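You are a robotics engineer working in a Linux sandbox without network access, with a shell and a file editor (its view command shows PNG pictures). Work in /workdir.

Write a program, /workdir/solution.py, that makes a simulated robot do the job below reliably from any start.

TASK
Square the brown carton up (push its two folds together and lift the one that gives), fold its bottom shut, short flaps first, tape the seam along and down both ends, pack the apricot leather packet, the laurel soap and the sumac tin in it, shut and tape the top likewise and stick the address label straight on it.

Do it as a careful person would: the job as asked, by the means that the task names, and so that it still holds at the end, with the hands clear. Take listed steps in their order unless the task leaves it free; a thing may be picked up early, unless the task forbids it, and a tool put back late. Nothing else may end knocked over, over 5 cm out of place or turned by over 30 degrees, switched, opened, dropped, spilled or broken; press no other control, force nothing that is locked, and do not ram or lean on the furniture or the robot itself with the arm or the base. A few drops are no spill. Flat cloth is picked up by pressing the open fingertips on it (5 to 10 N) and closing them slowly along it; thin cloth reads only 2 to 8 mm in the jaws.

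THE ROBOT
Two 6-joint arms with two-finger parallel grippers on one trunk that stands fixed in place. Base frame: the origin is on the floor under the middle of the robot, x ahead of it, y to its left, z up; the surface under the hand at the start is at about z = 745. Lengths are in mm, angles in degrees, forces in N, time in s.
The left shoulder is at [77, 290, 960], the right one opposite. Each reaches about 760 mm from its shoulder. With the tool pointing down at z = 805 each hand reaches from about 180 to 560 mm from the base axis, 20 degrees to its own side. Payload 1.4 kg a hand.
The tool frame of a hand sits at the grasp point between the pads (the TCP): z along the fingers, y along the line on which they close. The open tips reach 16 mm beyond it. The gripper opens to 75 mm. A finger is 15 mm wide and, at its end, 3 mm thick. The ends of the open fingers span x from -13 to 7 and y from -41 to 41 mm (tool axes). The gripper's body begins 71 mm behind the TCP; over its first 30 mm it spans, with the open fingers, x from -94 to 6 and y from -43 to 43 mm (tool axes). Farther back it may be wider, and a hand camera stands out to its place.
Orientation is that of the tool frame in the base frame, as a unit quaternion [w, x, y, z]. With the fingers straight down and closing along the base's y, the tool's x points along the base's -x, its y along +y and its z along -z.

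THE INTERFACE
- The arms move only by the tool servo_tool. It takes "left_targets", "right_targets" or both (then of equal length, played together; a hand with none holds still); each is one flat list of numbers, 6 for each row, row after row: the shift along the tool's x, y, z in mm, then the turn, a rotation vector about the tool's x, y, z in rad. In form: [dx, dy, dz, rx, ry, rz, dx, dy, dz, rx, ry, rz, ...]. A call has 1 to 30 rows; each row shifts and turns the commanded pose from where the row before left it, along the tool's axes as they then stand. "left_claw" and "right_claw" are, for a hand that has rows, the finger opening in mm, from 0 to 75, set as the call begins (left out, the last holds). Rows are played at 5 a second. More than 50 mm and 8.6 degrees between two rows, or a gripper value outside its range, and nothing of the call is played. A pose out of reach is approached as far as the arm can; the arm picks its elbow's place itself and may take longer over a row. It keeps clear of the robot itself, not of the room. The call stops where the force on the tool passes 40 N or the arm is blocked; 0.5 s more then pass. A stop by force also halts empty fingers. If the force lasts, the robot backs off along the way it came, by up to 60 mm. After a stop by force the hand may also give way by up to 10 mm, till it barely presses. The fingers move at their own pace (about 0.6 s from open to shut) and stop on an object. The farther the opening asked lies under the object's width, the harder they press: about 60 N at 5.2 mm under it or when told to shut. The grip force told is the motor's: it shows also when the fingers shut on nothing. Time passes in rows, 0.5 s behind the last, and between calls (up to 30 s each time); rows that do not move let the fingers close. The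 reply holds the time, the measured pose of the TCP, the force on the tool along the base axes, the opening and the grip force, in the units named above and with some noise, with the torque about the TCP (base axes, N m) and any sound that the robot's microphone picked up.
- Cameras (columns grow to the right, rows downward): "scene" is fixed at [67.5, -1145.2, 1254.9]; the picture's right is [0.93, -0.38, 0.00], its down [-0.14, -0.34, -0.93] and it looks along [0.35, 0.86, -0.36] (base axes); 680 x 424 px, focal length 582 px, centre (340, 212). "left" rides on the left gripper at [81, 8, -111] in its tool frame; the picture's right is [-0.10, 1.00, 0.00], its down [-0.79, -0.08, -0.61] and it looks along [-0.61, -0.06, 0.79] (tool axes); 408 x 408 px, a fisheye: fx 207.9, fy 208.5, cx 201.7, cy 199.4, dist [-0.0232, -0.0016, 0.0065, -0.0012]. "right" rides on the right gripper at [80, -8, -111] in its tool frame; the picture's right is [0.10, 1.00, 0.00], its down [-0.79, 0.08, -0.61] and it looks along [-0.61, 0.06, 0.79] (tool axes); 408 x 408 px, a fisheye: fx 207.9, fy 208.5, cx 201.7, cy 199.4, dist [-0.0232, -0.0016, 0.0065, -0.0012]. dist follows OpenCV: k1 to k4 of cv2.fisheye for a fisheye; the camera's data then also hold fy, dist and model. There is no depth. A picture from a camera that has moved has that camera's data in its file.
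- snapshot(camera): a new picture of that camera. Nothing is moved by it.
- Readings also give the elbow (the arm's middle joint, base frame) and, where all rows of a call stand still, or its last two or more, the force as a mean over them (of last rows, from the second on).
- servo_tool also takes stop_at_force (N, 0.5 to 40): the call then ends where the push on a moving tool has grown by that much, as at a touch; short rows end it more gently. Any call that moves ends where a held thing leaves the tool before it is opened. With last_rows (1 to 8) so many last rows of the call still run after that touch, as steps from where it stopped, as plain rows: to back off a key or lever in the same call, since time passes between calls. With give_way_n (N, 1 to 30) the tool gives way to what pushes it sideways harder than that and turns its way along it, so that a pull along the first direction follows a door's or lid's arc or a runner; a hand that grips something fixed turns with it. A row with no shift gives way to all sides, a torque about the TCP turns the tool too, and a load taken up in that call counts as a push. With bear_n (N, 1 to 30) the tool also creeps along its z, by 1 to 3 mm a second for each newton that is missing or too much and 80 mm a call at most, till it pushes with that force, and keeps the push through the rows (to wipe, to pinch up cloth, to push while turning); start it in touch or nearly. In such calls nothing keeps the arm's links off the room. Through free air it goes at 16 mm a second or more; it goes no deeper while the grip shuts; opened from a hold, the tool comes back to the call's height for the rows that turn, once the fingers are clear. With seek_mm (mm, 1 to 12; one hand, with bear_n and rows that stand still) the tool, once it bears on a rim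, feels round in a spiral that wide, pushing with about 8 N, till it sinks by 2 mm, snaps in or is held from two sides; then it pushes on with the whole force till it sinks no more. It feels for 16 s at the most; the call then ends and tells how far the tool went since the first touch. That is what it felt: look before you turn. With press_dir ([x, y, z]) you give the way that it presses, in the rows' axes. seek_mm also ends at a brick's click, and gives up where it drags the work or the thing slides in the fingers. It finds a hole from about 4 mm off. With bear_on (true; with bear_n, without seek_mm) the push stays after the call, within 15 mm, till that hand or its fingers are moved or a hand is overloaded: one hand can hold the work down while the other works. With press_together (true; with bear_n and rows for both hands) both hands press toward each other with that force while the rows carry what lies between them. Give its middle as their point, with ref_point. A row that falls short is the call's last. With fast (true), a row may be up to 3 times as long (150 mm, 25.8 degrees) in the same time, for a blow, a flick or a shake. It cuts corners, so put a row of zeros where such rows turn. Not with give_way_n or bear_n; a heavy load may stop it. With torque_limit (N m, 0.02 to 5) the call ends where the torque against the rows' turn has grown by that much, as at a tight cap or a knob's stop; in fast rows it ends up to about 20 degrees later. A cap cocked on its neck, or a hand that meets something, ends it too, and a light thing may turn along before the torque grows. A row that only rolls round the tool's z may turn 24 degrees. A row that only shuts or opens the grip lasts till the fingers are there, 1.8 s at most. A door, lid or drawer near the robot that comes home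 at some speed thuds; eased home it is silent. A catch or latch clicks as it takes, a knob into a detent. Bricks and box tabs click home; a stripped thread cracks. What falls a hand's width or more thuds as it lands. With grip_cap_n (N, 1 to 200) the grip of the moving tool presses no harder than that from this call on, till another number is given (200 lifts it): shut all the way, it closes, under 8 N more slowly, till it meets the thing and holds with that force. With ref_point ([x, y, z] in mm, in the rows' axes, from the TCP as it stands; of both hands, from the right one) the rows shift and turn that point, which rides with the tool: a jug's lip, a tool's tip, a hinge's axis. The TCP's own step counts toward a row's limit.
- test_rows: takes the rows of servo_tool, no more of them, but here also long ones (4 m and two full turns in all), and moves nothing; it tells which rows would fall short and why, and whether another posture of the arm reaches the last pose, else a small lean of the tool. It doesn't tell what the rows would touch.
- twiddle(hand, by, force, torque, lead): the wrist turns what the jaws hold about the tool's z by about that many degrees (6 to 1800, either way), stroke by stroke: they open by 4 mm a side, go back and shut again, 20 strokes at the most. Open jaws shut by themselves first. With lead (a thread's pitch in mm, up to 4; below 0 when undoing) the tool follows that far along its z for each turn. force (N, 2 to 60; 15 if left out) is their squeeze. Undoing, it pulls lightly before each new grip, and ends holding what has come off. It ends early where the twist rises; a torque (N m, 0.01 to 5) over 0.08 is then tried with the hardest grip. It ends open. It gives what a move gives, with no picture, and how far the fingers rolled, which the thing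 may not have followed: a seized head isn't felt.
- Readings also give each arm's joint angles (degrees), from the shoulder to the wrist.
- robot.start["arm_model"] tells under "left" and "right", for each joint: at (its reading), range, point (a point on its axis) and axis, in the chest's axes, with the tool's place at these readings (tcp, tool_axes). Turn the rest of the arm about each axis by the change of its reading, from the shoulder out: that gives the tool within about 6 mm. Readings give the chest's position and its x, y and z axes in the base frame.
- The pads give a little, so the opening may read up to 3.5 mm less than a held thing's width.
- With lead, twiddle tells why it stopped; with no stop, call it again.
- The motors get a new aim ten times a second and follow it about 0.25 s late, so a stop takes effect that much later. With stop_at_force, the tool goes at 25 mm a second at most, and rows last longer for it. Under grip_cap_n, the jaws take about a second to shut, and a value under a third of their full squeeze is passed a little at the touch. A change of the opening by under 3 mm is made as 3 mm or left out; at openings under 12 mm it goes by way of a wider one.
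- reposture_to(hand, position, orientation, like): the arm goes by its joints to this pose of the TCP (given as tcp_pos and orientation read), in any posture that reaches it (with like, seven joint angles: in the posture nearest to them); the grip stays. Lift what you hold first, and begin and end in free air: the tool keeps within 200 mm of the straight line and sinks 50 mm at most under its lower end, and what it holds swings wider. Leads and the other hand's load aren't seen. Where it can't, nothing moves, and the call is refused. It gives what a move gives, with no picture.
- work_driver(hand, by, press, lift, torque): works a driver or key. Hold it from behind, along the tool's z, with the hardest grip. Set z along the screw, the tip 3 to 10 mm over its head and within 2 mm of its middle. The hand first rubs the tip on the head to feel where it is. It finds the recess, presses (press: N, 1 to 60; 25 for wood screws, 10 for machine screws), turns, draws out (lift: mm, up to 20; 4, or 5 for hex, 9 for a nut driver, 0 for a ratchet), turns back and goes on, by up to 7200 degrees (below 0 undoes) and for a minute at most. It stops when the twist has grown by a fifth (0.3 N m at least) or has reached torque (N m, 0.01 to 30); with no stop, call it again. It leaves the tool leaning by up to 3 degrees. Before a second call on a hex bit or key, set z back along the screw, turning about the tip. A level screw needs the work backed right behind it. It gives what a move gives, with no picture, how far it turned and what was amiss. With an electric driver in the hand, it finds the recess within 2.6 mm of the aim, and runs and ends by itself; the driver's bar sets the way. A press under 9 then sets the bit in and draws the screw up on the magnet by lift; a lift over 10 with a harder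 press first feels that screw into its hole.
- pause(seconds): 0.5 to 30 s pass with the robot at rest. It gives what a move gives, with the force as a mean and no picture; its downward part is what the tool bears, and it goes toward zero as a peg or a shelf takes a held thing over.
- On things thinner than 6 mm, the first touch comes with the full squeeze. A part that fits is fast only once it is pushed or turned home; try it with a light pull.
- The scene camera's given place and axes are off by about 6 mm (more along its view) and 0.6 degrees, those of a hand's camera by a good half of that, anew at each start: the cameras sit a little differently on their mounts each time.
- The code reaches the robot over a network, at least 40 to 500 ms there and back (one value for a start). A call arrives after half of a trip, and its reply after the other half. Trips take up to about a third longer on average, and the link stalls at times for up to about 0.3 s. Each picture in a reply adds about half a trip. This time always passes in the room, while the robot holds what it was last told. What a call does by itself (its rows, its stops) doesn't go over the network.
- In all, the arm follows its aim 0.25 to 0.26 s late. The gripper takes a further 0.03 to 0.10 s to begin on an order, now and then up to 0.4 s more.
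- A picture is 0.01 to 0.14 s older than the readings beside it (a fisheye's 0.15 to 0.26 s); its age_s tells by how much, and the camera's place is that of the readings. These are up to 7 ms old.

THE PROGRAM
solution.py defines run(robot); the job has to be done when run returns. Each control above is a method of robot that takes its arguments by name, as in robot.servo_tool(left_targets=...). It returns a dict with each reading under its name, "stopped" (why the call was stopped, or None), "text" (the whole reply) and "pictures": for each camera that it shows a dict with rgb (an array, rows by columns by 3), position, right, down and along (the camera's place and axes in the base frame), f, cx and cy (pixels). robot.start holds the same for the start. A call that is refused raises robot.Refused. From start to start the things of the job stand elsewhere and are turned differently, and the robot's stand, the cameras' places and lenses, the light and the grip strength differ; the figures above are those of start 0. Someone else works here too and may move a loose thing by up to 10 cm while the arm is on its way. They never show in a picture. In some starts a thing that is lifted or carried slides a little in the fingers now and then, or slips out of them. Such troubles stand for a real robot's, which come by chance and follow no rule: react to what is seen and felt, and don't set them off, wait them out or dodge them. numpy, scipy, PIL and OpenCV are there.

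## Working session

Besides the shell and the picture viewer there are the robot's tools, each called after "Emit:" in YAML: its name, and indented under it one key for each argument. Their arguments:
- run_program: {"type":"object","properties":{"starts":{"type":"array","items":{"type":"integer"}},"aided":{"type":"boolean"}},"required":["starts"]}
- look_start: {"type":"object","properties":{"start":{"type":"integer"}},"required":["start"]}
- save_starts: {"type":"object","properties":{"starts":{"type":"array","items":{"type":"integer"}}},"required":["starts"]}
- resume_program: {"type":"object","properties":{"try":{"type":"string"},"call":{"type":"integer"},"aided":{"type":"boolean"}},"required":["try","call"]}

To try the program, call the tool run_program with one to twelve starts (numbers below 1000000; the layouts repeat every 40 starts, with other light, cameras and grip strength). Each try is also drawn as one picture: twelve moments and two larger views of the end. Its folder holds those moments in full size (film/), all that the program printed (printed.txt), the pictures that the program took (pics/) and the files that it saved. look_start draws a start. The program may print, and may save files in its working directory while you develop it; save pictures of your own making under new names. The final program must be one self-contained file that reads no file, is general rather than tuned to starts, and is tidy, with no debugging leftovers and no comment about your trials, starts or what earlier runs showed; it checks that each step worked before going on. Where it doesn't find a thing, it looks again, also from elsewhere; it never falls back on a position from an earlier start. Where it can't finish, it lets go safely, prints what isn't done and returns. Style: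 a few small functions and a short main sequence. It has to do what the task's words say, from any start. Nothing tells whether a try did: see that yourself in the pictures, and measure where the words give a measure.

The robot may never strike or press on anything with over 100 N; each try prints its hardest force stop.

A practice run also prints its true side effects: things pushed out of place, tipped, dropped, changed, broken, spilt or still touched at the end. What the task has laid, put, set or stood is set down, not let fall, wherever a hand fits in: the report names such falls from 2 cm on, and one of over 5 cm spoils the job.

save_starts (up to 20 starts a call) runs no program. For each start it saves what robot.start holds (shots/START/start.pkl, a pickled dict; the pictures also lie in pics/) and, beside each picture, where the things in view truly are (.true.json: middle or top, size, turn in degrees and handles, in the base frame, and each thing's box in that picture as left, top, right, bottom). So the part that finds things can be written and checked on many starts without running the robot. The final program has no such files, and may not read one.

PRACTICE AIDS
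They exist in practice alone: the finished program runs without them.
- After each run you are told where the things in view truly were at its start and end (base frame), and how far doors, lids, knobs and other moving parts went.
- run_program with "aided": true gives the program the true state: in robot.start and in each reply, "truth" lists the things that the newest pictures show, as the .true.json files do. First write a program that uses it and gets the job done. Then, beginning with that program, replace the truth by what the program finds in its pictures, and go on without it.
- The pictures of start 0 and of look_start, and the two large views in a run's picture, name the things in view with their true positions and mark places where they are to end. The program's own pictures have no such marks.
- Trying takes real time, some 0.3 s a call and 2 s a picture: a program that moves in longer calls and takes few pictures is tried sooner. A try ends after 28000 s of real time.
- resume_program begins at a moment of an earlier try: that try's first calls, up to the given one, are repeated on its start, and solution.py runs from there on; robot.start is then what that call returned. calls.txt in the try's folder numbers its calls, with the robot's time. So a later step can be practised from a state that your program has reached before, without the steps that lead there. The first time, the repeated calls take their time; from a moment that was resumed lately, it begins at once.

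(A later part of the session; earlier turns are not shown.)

View /workdir/v/a.png

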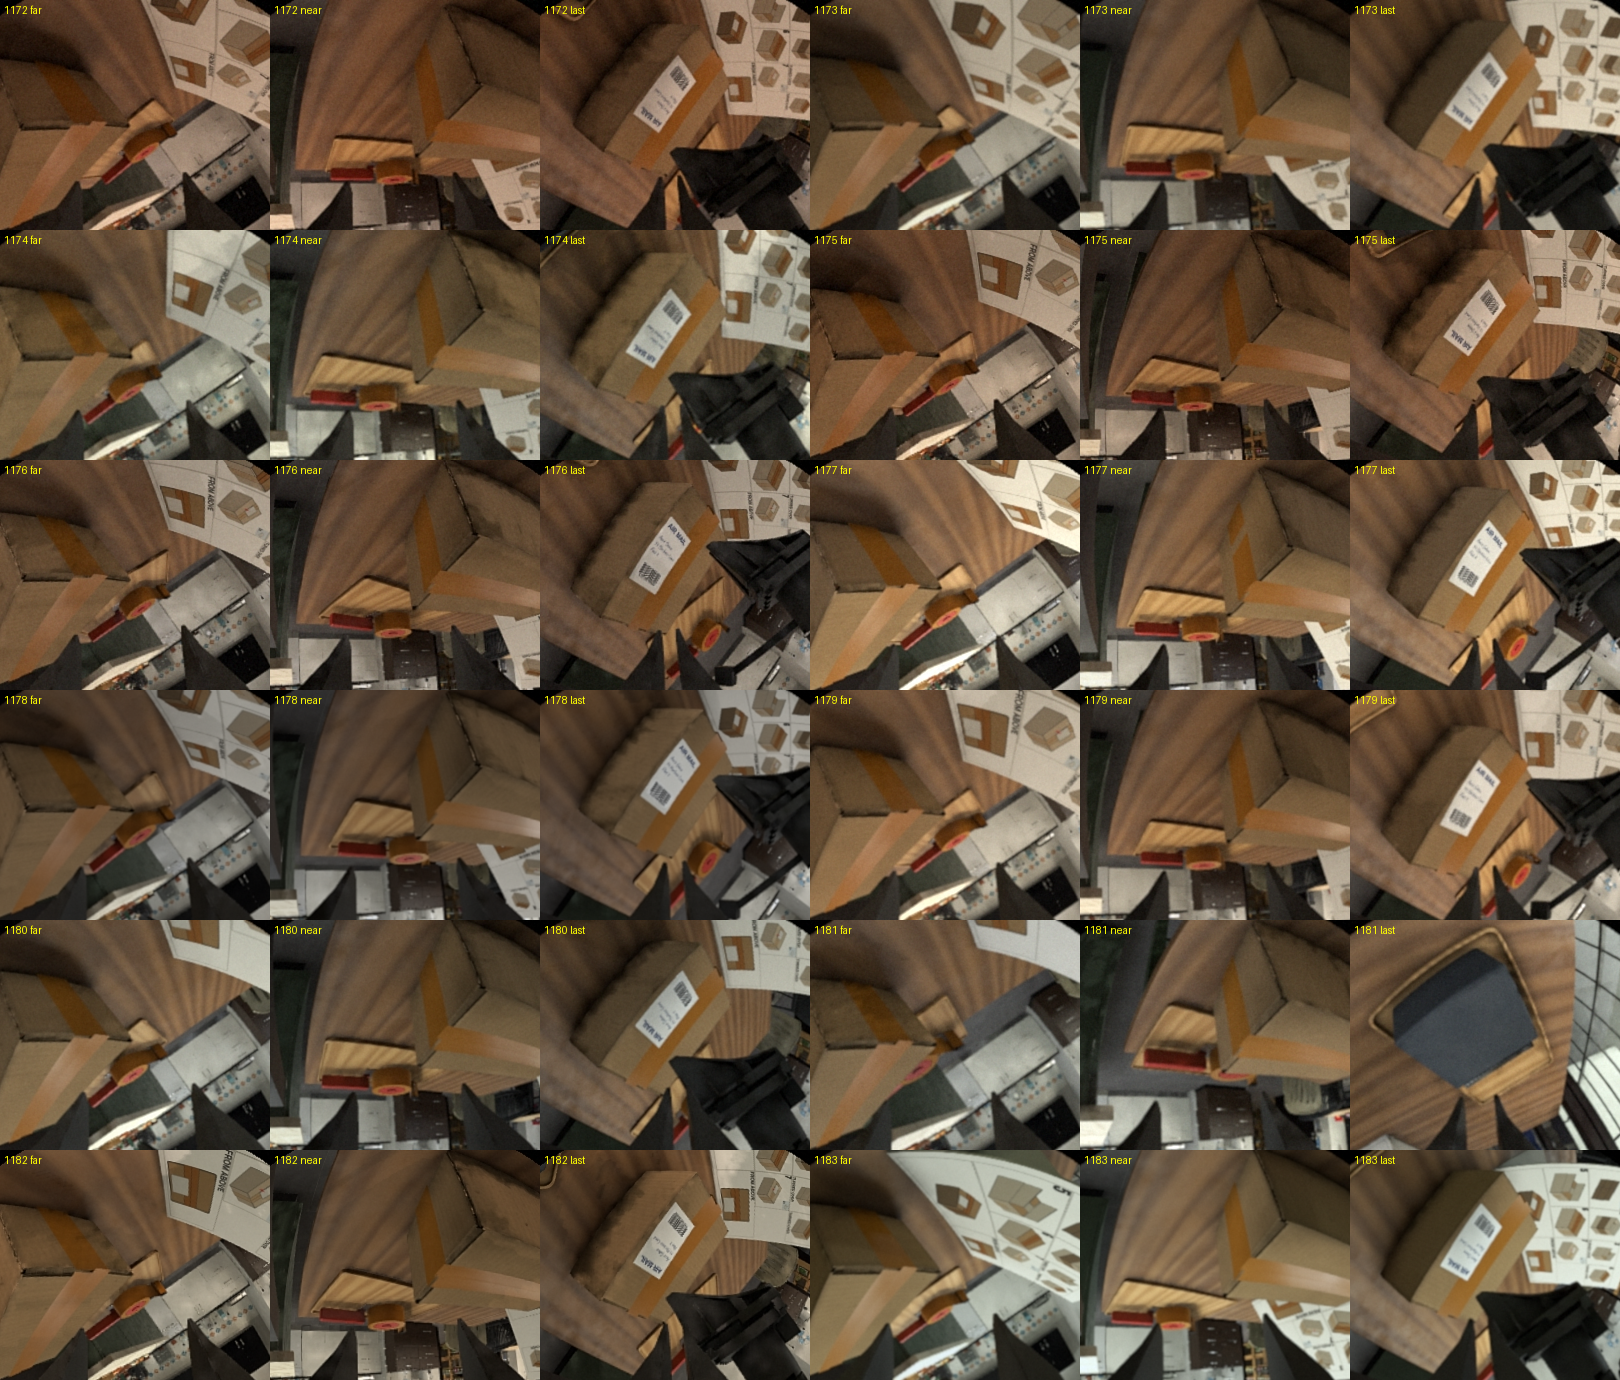

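```bash
cd /workdir; sed -n 1,606p solution.py
```

```text
"""Erects a flat carton, tapes its bottom, packs it, tapes its top and labels it."""
import contextlib
import functools
import itertools
import re

import cv2
import numpy as np
from scipy.optimize import least_squares
from scipy.spatial.transform import Rotation

SIDES = ("left", "right")
TABLE = 745.0
UP = np.array([0.0, 0.0, 1.0])
DOWN = np.diag([-1.0, 1.0, -1.0])
REST = [-12, 5, 95, 62, 90, 0]


class Trouble(Exception):
    """A step did not work."""


class Dropped(Trouble):
    """What a hand held has slipped out of it."""


# ---------------------------------------------------------------- geometry

def unit(v):
    v = np.asarray(v, float)
    return v / np.linalg.norm(v)


def turn(axis, degrees):
    return cv2.Rodrigues(unit(axis) * np.radians(degrees))[0]


def rx(degrees):
    return turn([1, 0, 0], degrees)


def ry(degrees):
    return turn([0, 1, 0], degrees)


def rz(degrees):
    return turn([0, 0, 1], degrees)


def pose(p=(0, 0, 0), R=np.eye(3)):
    T = np.eye(4)
    T[:3, :3], T[:3, 3] = R, p
    return T


def inv(T):
    return pose(-T[:3, :3].T @ T[:3, 3], T[:3, :3].T)


def at(T, points):
    return np.asarray(points, float) @ T[:3, :3].T + T[:3, 3]


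def shifted(T, by):
    return pose(T[:3, 3] + by, T[:3, :3])


def rotvec(R):
    return Rotation.from_matrix(R).as_rotvec()


def nudged(T, x):
    """T turned by x[:3] (degrees) and shifted by x[3:], both in its own axes."""
    return T @ pose(x[3:6], cv2.Rodrigues(np.radians(x[:3]))[0])


def blend(A, B, s):
    spin = cv2.Rodrigues(s * rotvec(A[:3, :3].T @ B[:3, :3]))[0]
    return pose(A[:3, 3] + s * (B[:3, 3] - A[:3, 3]), A[:3, :3] @ spin)


def gap(A, B):
    """Distance (mm) and angle (degrees) between two poses."""
    return np.linalg.norm(A[:3, 3] - B[:3, 3]), np.degrees(np.linalg.norm(rotvec(A[:3, :3].T @ B[:3, :3])))


def axes(z, x):
    """The rotation with this z axis, and its x axis as near to x as can be."""
    z = unit(z)
    x = unit(np.asarray(x, float) - z * np.dot(z, x))
    return np.column_stack([x, np.cross(z, x), z])


def heading(v):
    return np.degrees(np.arctan2(v[1], v[0]))


def wrap(degrees, period=360):
    return (degrees + period / 2) % period - period / 2


def block(T, *size):
    """An obstacle: the pose of its middle and its half sizes."""
    return T, np.array(size) / 2


def hand(bearing, tilt, roll=0):
    """A hand that points down, is rolled, and is then tilted to point toward the bearing."""
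    return rz(bearing) @ ry(-tilt) @ rz(roll) @ DOWN


def tilt_for(side, p):
    """How far a hand has to be tilted to reach a place near the table with some ease."""
    return np.interp(np.linalg.norm(p[:2] - [60, 300 if side == "left" else -300]), [440, 620], [5, 38])


def tip(p, R, x=-1.0, y=0.0):
    """The pose of a hand whose fingertips are at p."""
    return pose(np.asarray(p, float) - R @ [x, y, 16], R)


def back(T, distance):
    return T @ pose([0, 0, -distance])


def other(side):
    return SIDES[side == "left"]


# ---------------------------------------------------------------- arms

class Arm:
    """Kinematics of one arm, with the difference between its motors and its links."""

    JOINTS = [0, 1, 3, 4, 5, 6]
    FLEX = np.array([0, 0.055, 0.055, 0.27, 0.44, 0])  # degrees per N m
    PLAY = np.array([0, 0, 0, 0.09, 0.08, 0])
    LAG = np.array([0.12, 0.04, 0.02, 0.02, 0.04, 0.05])  # of the links behind the motors
    GIVE = np.degrees(1 / np.array([80, 80, 80, 10, 10, 10]))  # of the motors, in degrees per N m
    DRAG = np.array([0.12, 0.4, 0.25, 0.25, 0.25, 0.18])  # by how many degrees friction holds each joint back
    FINGER = [(-1, 0, 10, 6), (-6, 1, -4, 10), (-10, 2, -22, 13), (-30, 3, -24, 11), (-15, 8, -46, 18),
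              (-50, 4, -46, 15)]

    def __init__(self, start, side):
        model = start["arm_model"][side]
        self.side = side
        self.zero, self.range, self.point, self.axis = (
            np.array(model[key], float)[self.JOINTS] for key in ("at", "range", "point", "axis"))
        self.axis /= np.linalg.norm(self.axis, axis=1, keepdims=True)
        self.twist = np.zeros((6, 4, 4))
        self.twist[:, :3, :3] = np.cross(np.eye(3), self.axis[:, None])
        self.twist[:, :3, 3] = np.cross(self.point, self.axis)
        self.tool = pose(model["tcp"], axes(model["tool_axes"][2], model["tool_axes"][0]))
        self.chest = pose(start["chest position"], axes(start["chest axes"][2], start["chest axes"][0]))
        self.offset = np.zeros(6)
        self.mount = np.zeros(6)
        self.rise = 0.0
        self.tint = np.zeros(3)
        self.carry()
        self.reread(start)

    def carry(self, thing=None, weight=0.0, centre=(0, 0, 0), contact=(0, 0, 0), load=()):
        """Tells what the hand holds: its weight, and in the tool's axes its centre, pushing point and spheres."""
        self.thing, self.weight, self.centre, self.contact, self.load = thing, weight, centre, contact, list(load)

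    def chain(self, q):
        """The tool's pose, and a point and the direction of every joint's axis; q may hold many postures."""
        angles = np.radians(q - self.zero)[..., None, None]
        links = np.eye(4) + np.sin(angles) * self.twist + (1 - np.cos(angles)) * (self.twist @ self.twist)
        frames = [self.chest @ links[..., 0, :, :]]
        for i in range(1, 6):
            frames.append(frames[-1] @ links[..., i, :, :])
        frames = np.stack(frames, -3)
        points = (frames[..., :3, :3] @ self.point[..., None])[..., 0] + frames[..., :3, 3]
        return frames[..., 5, :, :] @ self.tool, points, (frames[..., :3, :3] @ self.axis[..., None])[..., 0]

    def balls(self, q):
        """Centres and radii of spheres that cover the hand, what it holds and the arm."""
        F, p, dirs = self.chain(np.atleast_2d(q))
        hand = [(81, 8 if self.side == "left" else -8, -111, 23), (20, 0, -118, 10), (45, 0, -116, 10)]
        hand += [(-44, 0, z, 32) for z in (-100, -130, -166)]
        hand += [(x, y, -72, 24) for x in (-18, -45, -73) for y in (-21, 21)]
        hand += [(x, k * (self.width / 2 + y), z, r) for k in (-1, 1) for x, y, z, r in self.FINGER]
        hand = np.array(hand + self.load)
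        centres = [hand[:, :3] @ F[:, :3, :3].transpose(0, 2, 1) + F[:, None, :3, 3], p[:, 4:5] + 10 * dirs[:, 4:5],
                   np.linspace(p[:, 3], p[:, 2], 7, axis=1), np.linspace(p[:, 2], p[:, 1], 6, axis=1)[:, :4]]
        return np.concatenate(centres, 1), np.r_[hand[:, 3], 36, 38, [35] * 6, [43] * 4]

    def hull(self, q):
        """Like balls, with the corners and motor housings that the servo keeps clear of the other arm."""
        (F, p, dirs), (centres, radii) = self.chain(np.atleast_2d(q)), self.balls(q)
        corners = np.array(list(itertools.product((-10, -85), (-35, 35), (-61, -97))))
        bow = np.cross(p[:, 3] - p[:, 2], dirs[:, 2]) / 4.5
        more = [corners @ F[:, :3, :3].transpose(0, 2, 1) + F[:, None, :3, 3], p[:, 3:4], (p[:, 3:4] + p[:, 4:5]) / 2,
                p[:, 4:5] + [[-28], [30]] * dirs[:, 4:5], np.linspace(p[:, 3], p[:, 2] + bow, 6, axis=1)[:, 1:],
                p[:, 2:3] + [[-20], [20]] * dirs[:, 2:3]]
        return np.concatenate([centres, *more], 1), np.r_[radii, [10] * 8, 54, 42, 43, 43, [47] * 5, 50, 50]

    def fk(self, q):
        return self.chain(q)[0]

    def limits(self):
        return (self.range + self.offset[:, None] + [2.5, -2.5]).T

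    def ik(self, T, q):
        """Joint angles for the pose, starting from q, and by how much they miss it."""
        low, high = self.limits()
        for _ in range(40):
            F, points, dirs = self.chain(q)
            miss = np.r_[T[:3, 3] - F[:3, 3], 200 * cv2.Rodrigues(T[:3, :3] @ F[:3, :3].T)[0].ravel()]
            if np.linalg.norm(miss) < 0.1:
                break
            J = np.vstack([np.cross(dirs, F[:3, 3] - points).T, 200 * dirs.T])
            step = np.degrees(np.linalg.solve(J.T @ J + 20 * np.eye(6), J.T @ miss))
            q, before = np.clip(q + step * min(1, 25 / np.abs(step).max()), low, high), q
            if np.abs(q - before).max() < 0.003:
                break
        return q, np.linalg.norm(miss)

    def reach(self, T):
        """Like ik, from the present posture or else from one of some usual ones."""
        best = self.ik(T, self.q)
        for roll in (0.0, 90.0, -90.0):
            if best[1] > 3:
                best = min(best, self.ik(T, np.array([20, 10, 90, 50, 90, roll])), key=lambda pair: pair[1])
        return best

    def sag(self, q):
        """How far the links bend under their own weight, in degrees at each joint."""
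        F, p, dirs = self.chain(q)
        centres = np.array([(p[1] + p[2]) / 2, (p[2] + p[3]) / 2, p[4], p[5], at(F, [-44, 0, -100])])
        weights = np.outer([1.5, 1.0, 0.45, 0.4, 0.6], -9.81e-3 * UP)
        torque = np.array([np.cross(centres[max(j - 1, 0):] - p[j], weights[max(j - 1, 0):]).sum(0) @ dirs[j]
                           for j in range(6)])
        return self.FLEX * torque + self.PLAY * np.tanh(torque / 0.08)

    def read(self, reply):
        w, x, y, z = reply[self.side + "_orientation"]
        self.told = pose(reply[self.side + "_tcp_pos"] + self.rise * UP, Rotation.from_quat([x, y, z, w]).as_matrix())
        self.motors = np.array(reply[self.side + "_joint angles"], float)[self.JOINTS]
        self.width = reply[self.side + "_grip_width"]

    def reread(self, reply):
        """Takes the measured pose as the commanded one, as the robot does after a stop."""
        self.read(reply)
        self.sent, self.aim, self.push, self.sense = self.told, self.motors, np.zeros(3), np.zeros(6)
        self.unsure = True
        self.rebase()

    def lift(self, by):
        """Raises the frame in which true poses are told."""
        self.rise += by
        self.chest, self.told, self.sent = (shifted(T, by * UP) for T in (self.chest, self.told, self.sent))
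        self.rebase()

    def rebase(self):
        self.q = self.links() + self.offset
        self.goal = self.true()

    def strain(self):
        """The torque that each motor gives beyond the arm's own weight and friction."""
        return (self.aim - self.motors - self.sense * self.DRAG) / self.GIVE

    def links(self):
        return self.motors + self.sag(self.motors) - self.FLEX * self.strain() - self.LAG * self.sense

    def true(self):
        """Where the tool really is."""
        return self.fk(self.links() + self.offset) @ inv(self.fk(self.motors)) @ self.told

    def bearing(self, p):
        """The direction in which a place lies from this arm's shoulder."""
        return heading(np.asarray(p)[:2] - self.point[0, :2])

    def aim_for(self, row):
        """The motors' aim for a row: the links' angles, the tool's push and the way each joint is turning."""
        q, push, sense = np.split(row, [6, 9])
        F, points, dirs = self.chain(q)
        torque = sum(np.cross(dirs, at(F, point) - points) @ force / 1000
                     for point, force in ((self.contact, push), (self.centre, self.weight * UP)))
        return q - self.offset - self.sag(q) + torque * (self.GIVE + self.FLEX) + sense * (self.DRAG + self.LAG)

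    def order(self, row):
        return self.fk(self.aim_for(row))

    def row(self):
        return np.r_[self.q, self.push, self.sense]


class Robot:
    """Moves the hands through true poses."""

    def __init__(self, robot):
        self.robot = robot
        self.arm = {side: Arm(robot.start, side) for side in SIDES}
        self.known, self.heard, self.tries = {"maybe": [], "packed": []}, "", 0
        self.room = {"table": [block(pose([600, 0, TABLE - 100]), 1000, 2000, 200)],
                     "trunk": [block(pose([0, 0, 785]), 330, 1000, 200)]}

    def spaces(self, points, without=()):
        """The distance of each point from the nearest thing in the room."""
        T, half = map(np.array, zip(*[b for name, parts in self.room.items() if name not in without for b in parts]))
        out = np.abs((points.reshape(-1, 3) - T[:, None, :3, 3]) @ T[:, :3, :3]) - half[:, None]
        apart = np.linalg.norm(np.maximum(out, 0), axis=-1) + np.minimum(out.max(-1), 0)
        return apart.min(0).reshape(points.shape[:-1])

    def apart(self, side, q):
        """For each posture, the least room between this arm and the other."""
        (centres, radii), arm = self.arm[side].hull(q), self.arm[other(side)]
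        others, widths = arm.hull(arm.q)
        return (np.linalg.norm(centres[:, :, None] - others[0], axis=-1) - radii[:, None] - widths).min((1, 2)) - 5

    def clearance(self, side, q, without=()):
        """For each posture, the least room between this arm and the things or the other arm."""
        centres, radii = self.arm[side].balls(q)
        room = (self.spaces(centres, without) - radii).min(1)
        return room if other(side) in without else np.minimum(room, self.apart(side, q))

    def ease(self, side, poses, without=()):
        """How well the hand gets through the poses: its least room in mm, less where joints near their limits."""
        arm, rows = self.arm[side], []
        for T in poses:
            q, miss = arm.ik(T, rows[-1]) if rows else arm.reach(T)
            if miss > 3:
                return -40 - miss
            rows.append(q)
        low, high = arm.limits()
        low[2] = 14
        return min(self.clearance(side, np.array(rows), without).min(), 3 * np.minimum(rows - low, high - rows).min())

    def choose(self, side, ways, without=(), enough=20, least=0):
        """The first of the ways (lists of poses) that has room enough, else the one with the most."""
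        best = (least, None)
        for way in ways:
            best = max(best, (self.ease(side, way, without), way), key=lambda pair: pair[0])
            if best[0] >= enough:
                break
        if best[1] is None:
            raise Trouble(f"the {side} hand has no room to work")
        return best[1]

    def route(self, side, end, margin):
        """Postures that lead the arm to the end posture, clear of everything."""
        arm, rng = self.arm[side], np.random.default_rng(0)
        s = np.linspace(0, 1, 41)
        ends = self.clearance(side, np.array([arm.q, end])) - 1
        need = np.minimum(margin, np.minimum(ends[0] + 60 * s, ends[1] + 60 * (1 - s)))
        waves = np.sin(np.outer(s, [1, 2, 3]) * np.pi)
        best, bends, (low, high) = (np.inf, None, None), np.zeros((3, 6)), arm.limits()
        low[1:3] = np.min([[-22, 30], arm.q[1:3], end[1:3]], axis=0)
        spare = np.minimum(3 * waves[:, :1], 1) * (3 + arm.weight * np.array([0, 0, 0, 2, 2, 1]))
        for n in range(1500):
            trial = bends + min(n, 1) * rng.normal(0, rng.choice([2, 6, 16]), (3, 6)) / [[1], [2], [3]]
            way = np.clip(np.linspace(arm.q, end, 41) + waves @ trial, low + spare, high - spare)
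            lack = np.maximum(need - self.clearance(side, way), 0)
            cost = lack.sum() + 0.3 * np.linalg.norm(np.diff(way, axis=0), axis=1).sum()
            if cost < best[0]:
                best, bends = (cost, lack.max(), way), trial
            if best[1] < 1 or best[1] < 5 and n > 200:
                break
        if best[1] > margin / 2:
            raise Trouble(f"the {side} hand finds no free way to {arm.fk(end)[:3, 3].round()}")
        count = int(np.abs(np.diff(best[2], axis=0)).max() * 40 / 7) + 2
        return [np.array([np.interp(t, s, joint) for joint in best[2].T]) for t in np.linspace(0, 1, count)[1:]]

    def go(self, side, to, claw=None, hold=0):
        """Brings one hand through free air to a pose or a posture."""
        if claw is not None and abs(claw - self.arm[side].width) > 3:
            self.grip(side, claw, 3)
        for margin in (22, 30, 38):
            way = self.route(side, self.posture(side, to), margin)
            if self.play({side: way + way[-1:] * hold}, {}):
                return self.resync(side)
        raise Trouble(f"the {side} hand was stopped on its way")

    def resync(self, side):
        """Rows are relative, so a stop or a clipped row leaves an offset; this names the hand's pose outright."""
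        arm = self.arm[side]
        if arm.unsure or gap(arm.true(), arm.goal)[0] > 4.5 + 2 * arm.weight:
            x, y, z, w = Rotation.from_matrix(arm.sent[:3, :3]).as_quat()
            with contextlib.suppress(self.robot.Refused):
                arm.read(self.robot.reposture_to(hand=side, position=(arm.sent[:3, 3] - arm.rise * UP).tolist(),
                                                 orientation=[w, x, y, z], like=np.insert(arm.aim, 2, 0).tolist()))
                arm.unsure = False

    def meet(self, left, right, claws=(None, None)):
        """Brings both hands to their poses, one after the other; the right one makes way first if it has to."""
        if self.apart("left", np.linspace(self.arm["left"].q, self.posture("left", left), 9)[1:]).min() < 30:
            self.go("right", REST)
        self.go("left", left, claws[0])
        self.go("right", right, claws[1])

    def move(self, left=None, right=None, speed=150, spin=38, hold=0, **options):
        """Moves along straight lines through the poses; tells whether it got to the end."""
        ways = {s: w if isinstance(w, list) else [w] for s, w in zip(SIDES, (left, right)) if w is not None}
        now = {s: self.arm[s].goal for s in ways}
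        rows = {s: [] for s in ways}
        for i in range(max(map(len, ways.values()))):
            to = {s: w[min(i, len(w) - 1)] for s, w in ways.items()}
            n = int(np.ceil(max(5 * max(np.divide(gap(now[s], to[s]), (speed, spin))) for s in ways) - 0.01)) or 1
            for s in ways:
                rows[s] += [blend(now[s], to[s], (k + 1) / n) for k in range(n)]
            now = to
        slack = 80 if "stop_at_force" in options else 12
        return self.play({s: self.solve(s, r + r[-1:] * hold, slack) for s, r in rows.items()}, options)

    def solve(self, side, poses, slack):
        arm, rows = self.arm[side], []
        q = arm.q
        for T in poses:
            q, miss = arm.ik(T, q)
            if miss > slack:
                raise Trouble(f"the {side} hand cannot reach {T[:3, 3].round()}")
            rows.append(q)
        return rows

    def swing(self, left=None, right=None, hold=0, **options):
        """Moves through free air by the joints, to poses or to joint angles."""
        ends = {s: self.posture(s, w) for s, w in zip(SIDES, (left, right)) if w is not None}
        n = int(max(np.abs(q - self.arm[s].q).max() for s, q in ends.items()) / 8) + 1
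        return self.play({s: list(np.linspace(self.arm[s].q, q, n + 1)[1:]) + [q] * hold for s, q in ends.items()},
                         options)

    def posture(self, side, T):
        q, miss = self.arm[side].reach(T) if np.ndim(T) == 2 else (np.array(T, float), 0)
        if miss > 3:
            raise Trouble(f"the {side} hand cannot reach {T[:3, 3].round()}")
        return q

    def play(self, rows, options):
        """Sends rows of joint angles, split into steps and calls that the servo accepts."""
        steps = {s: [] for s in rows}
        last = {s: (self.arm[s].row(), self.arm[s].sent) for s in rows}
        for s, angles in rows.items():
            arm = self.arm[s]
            pushes = np.linspace(arm.push, options.pop(s + "_push", arm.push), len(angles) + 1)
            senses = [arm.sense]
            for step in np.diff([arm.q, *angles], axis=0):
                senses.append(np.clip(senses[-1] + step / 0.12, -1, 1))
            rows[s] = np.hstack([angles, pushes[1:], senses[1:]])
        for row in zip(*rows.values()):
            ends = {s: (r, self.arm[s].order(r)) for s, r in zip(rows, row)}
            n = int(max(max(np.divide(gap(last[s][1], ends[s][1]), (46, 8))) for s in rows)) + 1
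            for s in rows:
                between = np.linspace(last[s][0], ends[s][0], n + 1)[1:-1]
                steps[s] += [(r, self.arm[s].order(r)) for r in between] + [ends[s]]
            last = ends
        count = len(next(iter(steps.values())))
        return all(self.send({s: steps[s][first:first + 30] for s in rows}, options) for first in range(0, count, 30))

    def send(self, steps, options):
        call = dict(options)
        for side, part in steps.items():
            poses = [self.arm[side].sent] + [T for _, T in part]
            call[side + "_targets"] = [float(v) for A, B in zip(poses, poses[1:]) for D in [inv(A) @ B]
                                       for v in (*D[:3, 3], *rotvec(D[:3, :3]))]
        reply = self.robot.servo_tool(**call)
        self.heard += " ".join(re.findall(r"heard:.*", reply["text"]))
        short = re.findall(r"(\w+) hand out of reach[^\n]*?\(row (\d+):[^\n]*?short by ([\d.]+) mm", reply["text"])
        for side, arm in self.arm.items():
            arm.read(reply)
            if reply["stopped"]:
                arm.reread(reply)
            elif side in steps:
                k = int(short[0][1]) - 1 if short else len(steps[side]) - 1
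                before = steps[side][k - 1] if k else (arm.row(), arm.sent)
                row, T = steps[side][k]
                lost = sum(float(mm) for hand, _, mm in short if hand == side) / (gap(before[1], T)[0] + 1e-6)
                row, arm.sent = row + min(lost, 1) * (before[0] - row), blend(T, before[1], min(lost, 1))
                arm.q, arm.push, arm.sense = np.split(row, [6, 9])
                arm.goal, arm.aim = arm.fk(arm.q), arm.aim_for(row)
        for side in re.findall(r"(left|right) hand\): the held thing left", reply["stopped"] or ""):
            self.arm[side].carry()
            raise Dropped(f"what the {side} hand held has slipped out")
        if reply["stopped"] and "stop_at_force" not in options:
            raise Trouble("a hand has met something")
        return not (reply["stopped"] or short)

    def grip(self, side, width, rows=4, **options):
        self.move(**{side: self.arm[side].goal, side + "_claw": float(width)}, hold=rows - 1, **options)
        return self.arm[side].width

    def settle(self, side, T, within=1.5):
        """Moves to the pose in free air and makes up for the joints' friction."""
        arm = self.arm[side]
        self.move(**{side: T})
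        for _ in range(2):
            off, tilt = gap(arm.true(), T)
            if off > within or tilt > 1:
                self.move(**{side: arm.goal @ inv(arm.true()) @ T})

    def look(self, name):
        picture = self.robot.snapshot(camera=name)["pictures"][name]
        return View(picture, self.arm.get(name), self.arm.values())


# ---------------------------------------------------------------- cameras

class View:
    """A picture with its camera; a hand's camera follows the arm's calibration."""

    def __init__(self, picture, arm, arms):
        self.rgb = np.ascontiguousarray(picture["rgb"])
        self.f = np.array([picture["f"], picture.get("fy", picture["f"])])
        self.c = np.array([picture["cx"], picture["cy"]])
        self.k = np.r_[picture["dist"][::-1], 1] if picture.get("model") == "fisheye" else None
        self.T = pose(picture["position"], axes(picture["along"], picture["right"]))
        self.arm, self.balls = arm, [a.balls(a.links() + a.offset) for a in arms if a is not arm]
        self.covered = []
        if arm:
            self.q, self.opening = arm.links(), arm.width
            self.on_tool = inv(arm.fk(arm.motors)) @ shifted(self.T, arm.rise * UP)
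            self.place()

    def place(self):
        self.hand = self.arm.fk(self.q + self.arm.offset)
        self.T = nudged(self.hand @ self.on_tool, self.arm.mount)

    def pixels(self, points):
        X = (np.asarray(points, float) - self.T[:3, 3]) @ self.T[:3, :3]
        if self.k is None:
            return X[..., :2] / np.maximum(X[..., 2:], 1e-3) * self.f + self.c
        r = np.linalg.norm(X[..., :2], axis=-1, keepdims=True) + 1e-9
        angle = np.minimum(np.arctan2(r, X[..., 2:]), 1.5)
        return X[..., :2] / r * angle * np.polyval(self.k, angle ** 2) * self.f + self.c

    def bearings(self, uv):
        """Unit rays in the camera's own axes."""
        m = (np.asarray(uv, float) - self.c) / self.f
        r = np.linalg.norm(m, axis=-1, keepdims=True) + 1e-9
        angle = np.arctan(r) if self.k is None else r
        for _ in range(0 if self.k is None else 5):
            angle = r / np.polyval(self.k, angle ** 2)
        return np.concatenate([m / r * np.sin(angle), np.cos(angle)], -1)

    def clear(self):
        """1 where the picture shows the room rather than the hand or the lens's rim."""
        mask = cv2.fillPoly(np.ones(self.rgb.shape[:2], np.uint8), self.covered, 0)
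        for centres, radii in self.balls:
            far = np.linalg.norm(centres[0] - self.T[:3, 3], axis=1)
            for uv, r in zip(self.pixels(centres[0]), 1.1 * self.f[0] * radii / far):
                cv2.circle(mask, np.clip(uv, -999, 1999).astype(int).tolist(), int(r) + 1, 0, -1)
        if self.arm:
            rows, cols = np.indices(mask.shape)
            mask[np.hypot(cols - self.c[0], rows - self.c[1]) > 212] = 0
            y = self.opening / 2
            parts = [[(x, s * w, z) for x, z, thick in ((9, 18, 6), (-15, 18, 6), (10, -66, 34), (-96, -66, 30))
                      for w in (y - 3, y + thick)] for s in (-1, 1)]
            parts.append([(x, w, z) for x in (12, -96) for w in (-48, 48) for z in (-60, -100)])
            parts.append([(x, w, z) for x in (-6, -80) for w in (-34, 34) for z in (-90, -200)])
            for corners in map(np.array, parts):
                cloud = np.linspace(corners[:, None], corners[None], 5).reshape(-1, 3)
                cv2.fillConvexPoly(mask, cv2.convexHull(self.pixels(at(self.hand, cloud)).astype(np.int32)), 0)
        return mask


# ---------------------------------------------------------------- calibration

def matched_rays(views):
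    """Features seen in two views: the views' indices and the ray in each."""
    sift, found = cv2.SIFT_create(contrastThreshold=0.012, enable_precise_upscale=True), []
    for view in views:
        mask = cv2.erode(view.clear(), np.ones((9, 9), np.uint8))
        keys, d = sift.detectAndCompute(cv2.cvtColor(view.rgb, cv2.COLOR_RGB2GRAY), mask)
        small = np.array([key.size < 9 for key in keys])
        found.append((view.bearings([key.pt for key in keys])[small], np.sqrt(d / d.sum(1, keepdims=True))[small]))
    out = []
    for i, (a, da) in enumerate(found):
        for j, (b, db) in enumerate(found[:i]):
            dist = np.sqrt(np.maximum(2 - 2 * da @ db.T, 0))
            k, two = dist.argmin(1), np.partition(dist, 1, axis=1)[:, :2]
            normal = np.cross(unit(views[j].T[:3, 3] - views[i].T[:3, 3]), a @ views[i].T[:3, :3].T)
            good = (two[:, 0] < 0.75 * two[:, 1]) & (dist.argmin(0)[k] == np.arange(len(k)))
            good &= np.abs((normal * (b[k] @ views[j].T[:3, :3].T)).sum(1)) < 0.25
            out += [(i, j, a[m], b[k[m]]) for m in np.flatnonzero(good)]
    return [np.array(column) for column in zip(*out)]


def calibrate(arms, views):
    """Fits the joints' offsets and the cameras' mounts so that the views agree with each other."""
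    i, j, a, b = matched_rays(views)
    spread = np.tile([0.6, 0.3, 0.4, 1.5, 1.5, 4, 0.3, 0.3, 0.3, 3, 3, 6], 2)

    def misfit(x):
        for arm, values in zip(arms, (x * spread).reshape(2, 2, 6)):
            arm.offset, arm.mount = values
        for view in views:
            view.place()
        T = np.array([view.T for view in views])
        ra, rb = np.einsum("nij,nj->ni", T[i, :3, :3], a), np.einsum("nij,nj->ni", T[j, :3, :3], b)
        na, nb = (np.cross(T[j, :3, 3] - T[i, :3, 3], r) for r in (ra, rb))
        return 208 * (na * rb).sum(1) / np.sqrt((na ** 2).sum(1) + (nb ** 2).sum(1))

    x = np.zeros(24)
    for scale in (12, 6, 3, 2, 1, 1, 0.6, 0.6, 0.6):
        r = misfit(x)
        J = np.column_stack([(misfit(x + 1e-3 * e) - r) / 1e-3 for e in np.eye(24)])
        step = np.zeros(24)
        for _ in range(6):
            w = 1 / (1 + ((r + J @ step) / scale) ** 2) / (3 * scale) ** 2
            step = -np.linalg.solve(J.T * w @ J + np.eye(24), J.T * w @ r + x)
        x += step
    agreeing = np.count_nonzero(np.abs(misfit(x)) < 1)
    for arm in arms:
        arm.rebase()
    return agreeing
```

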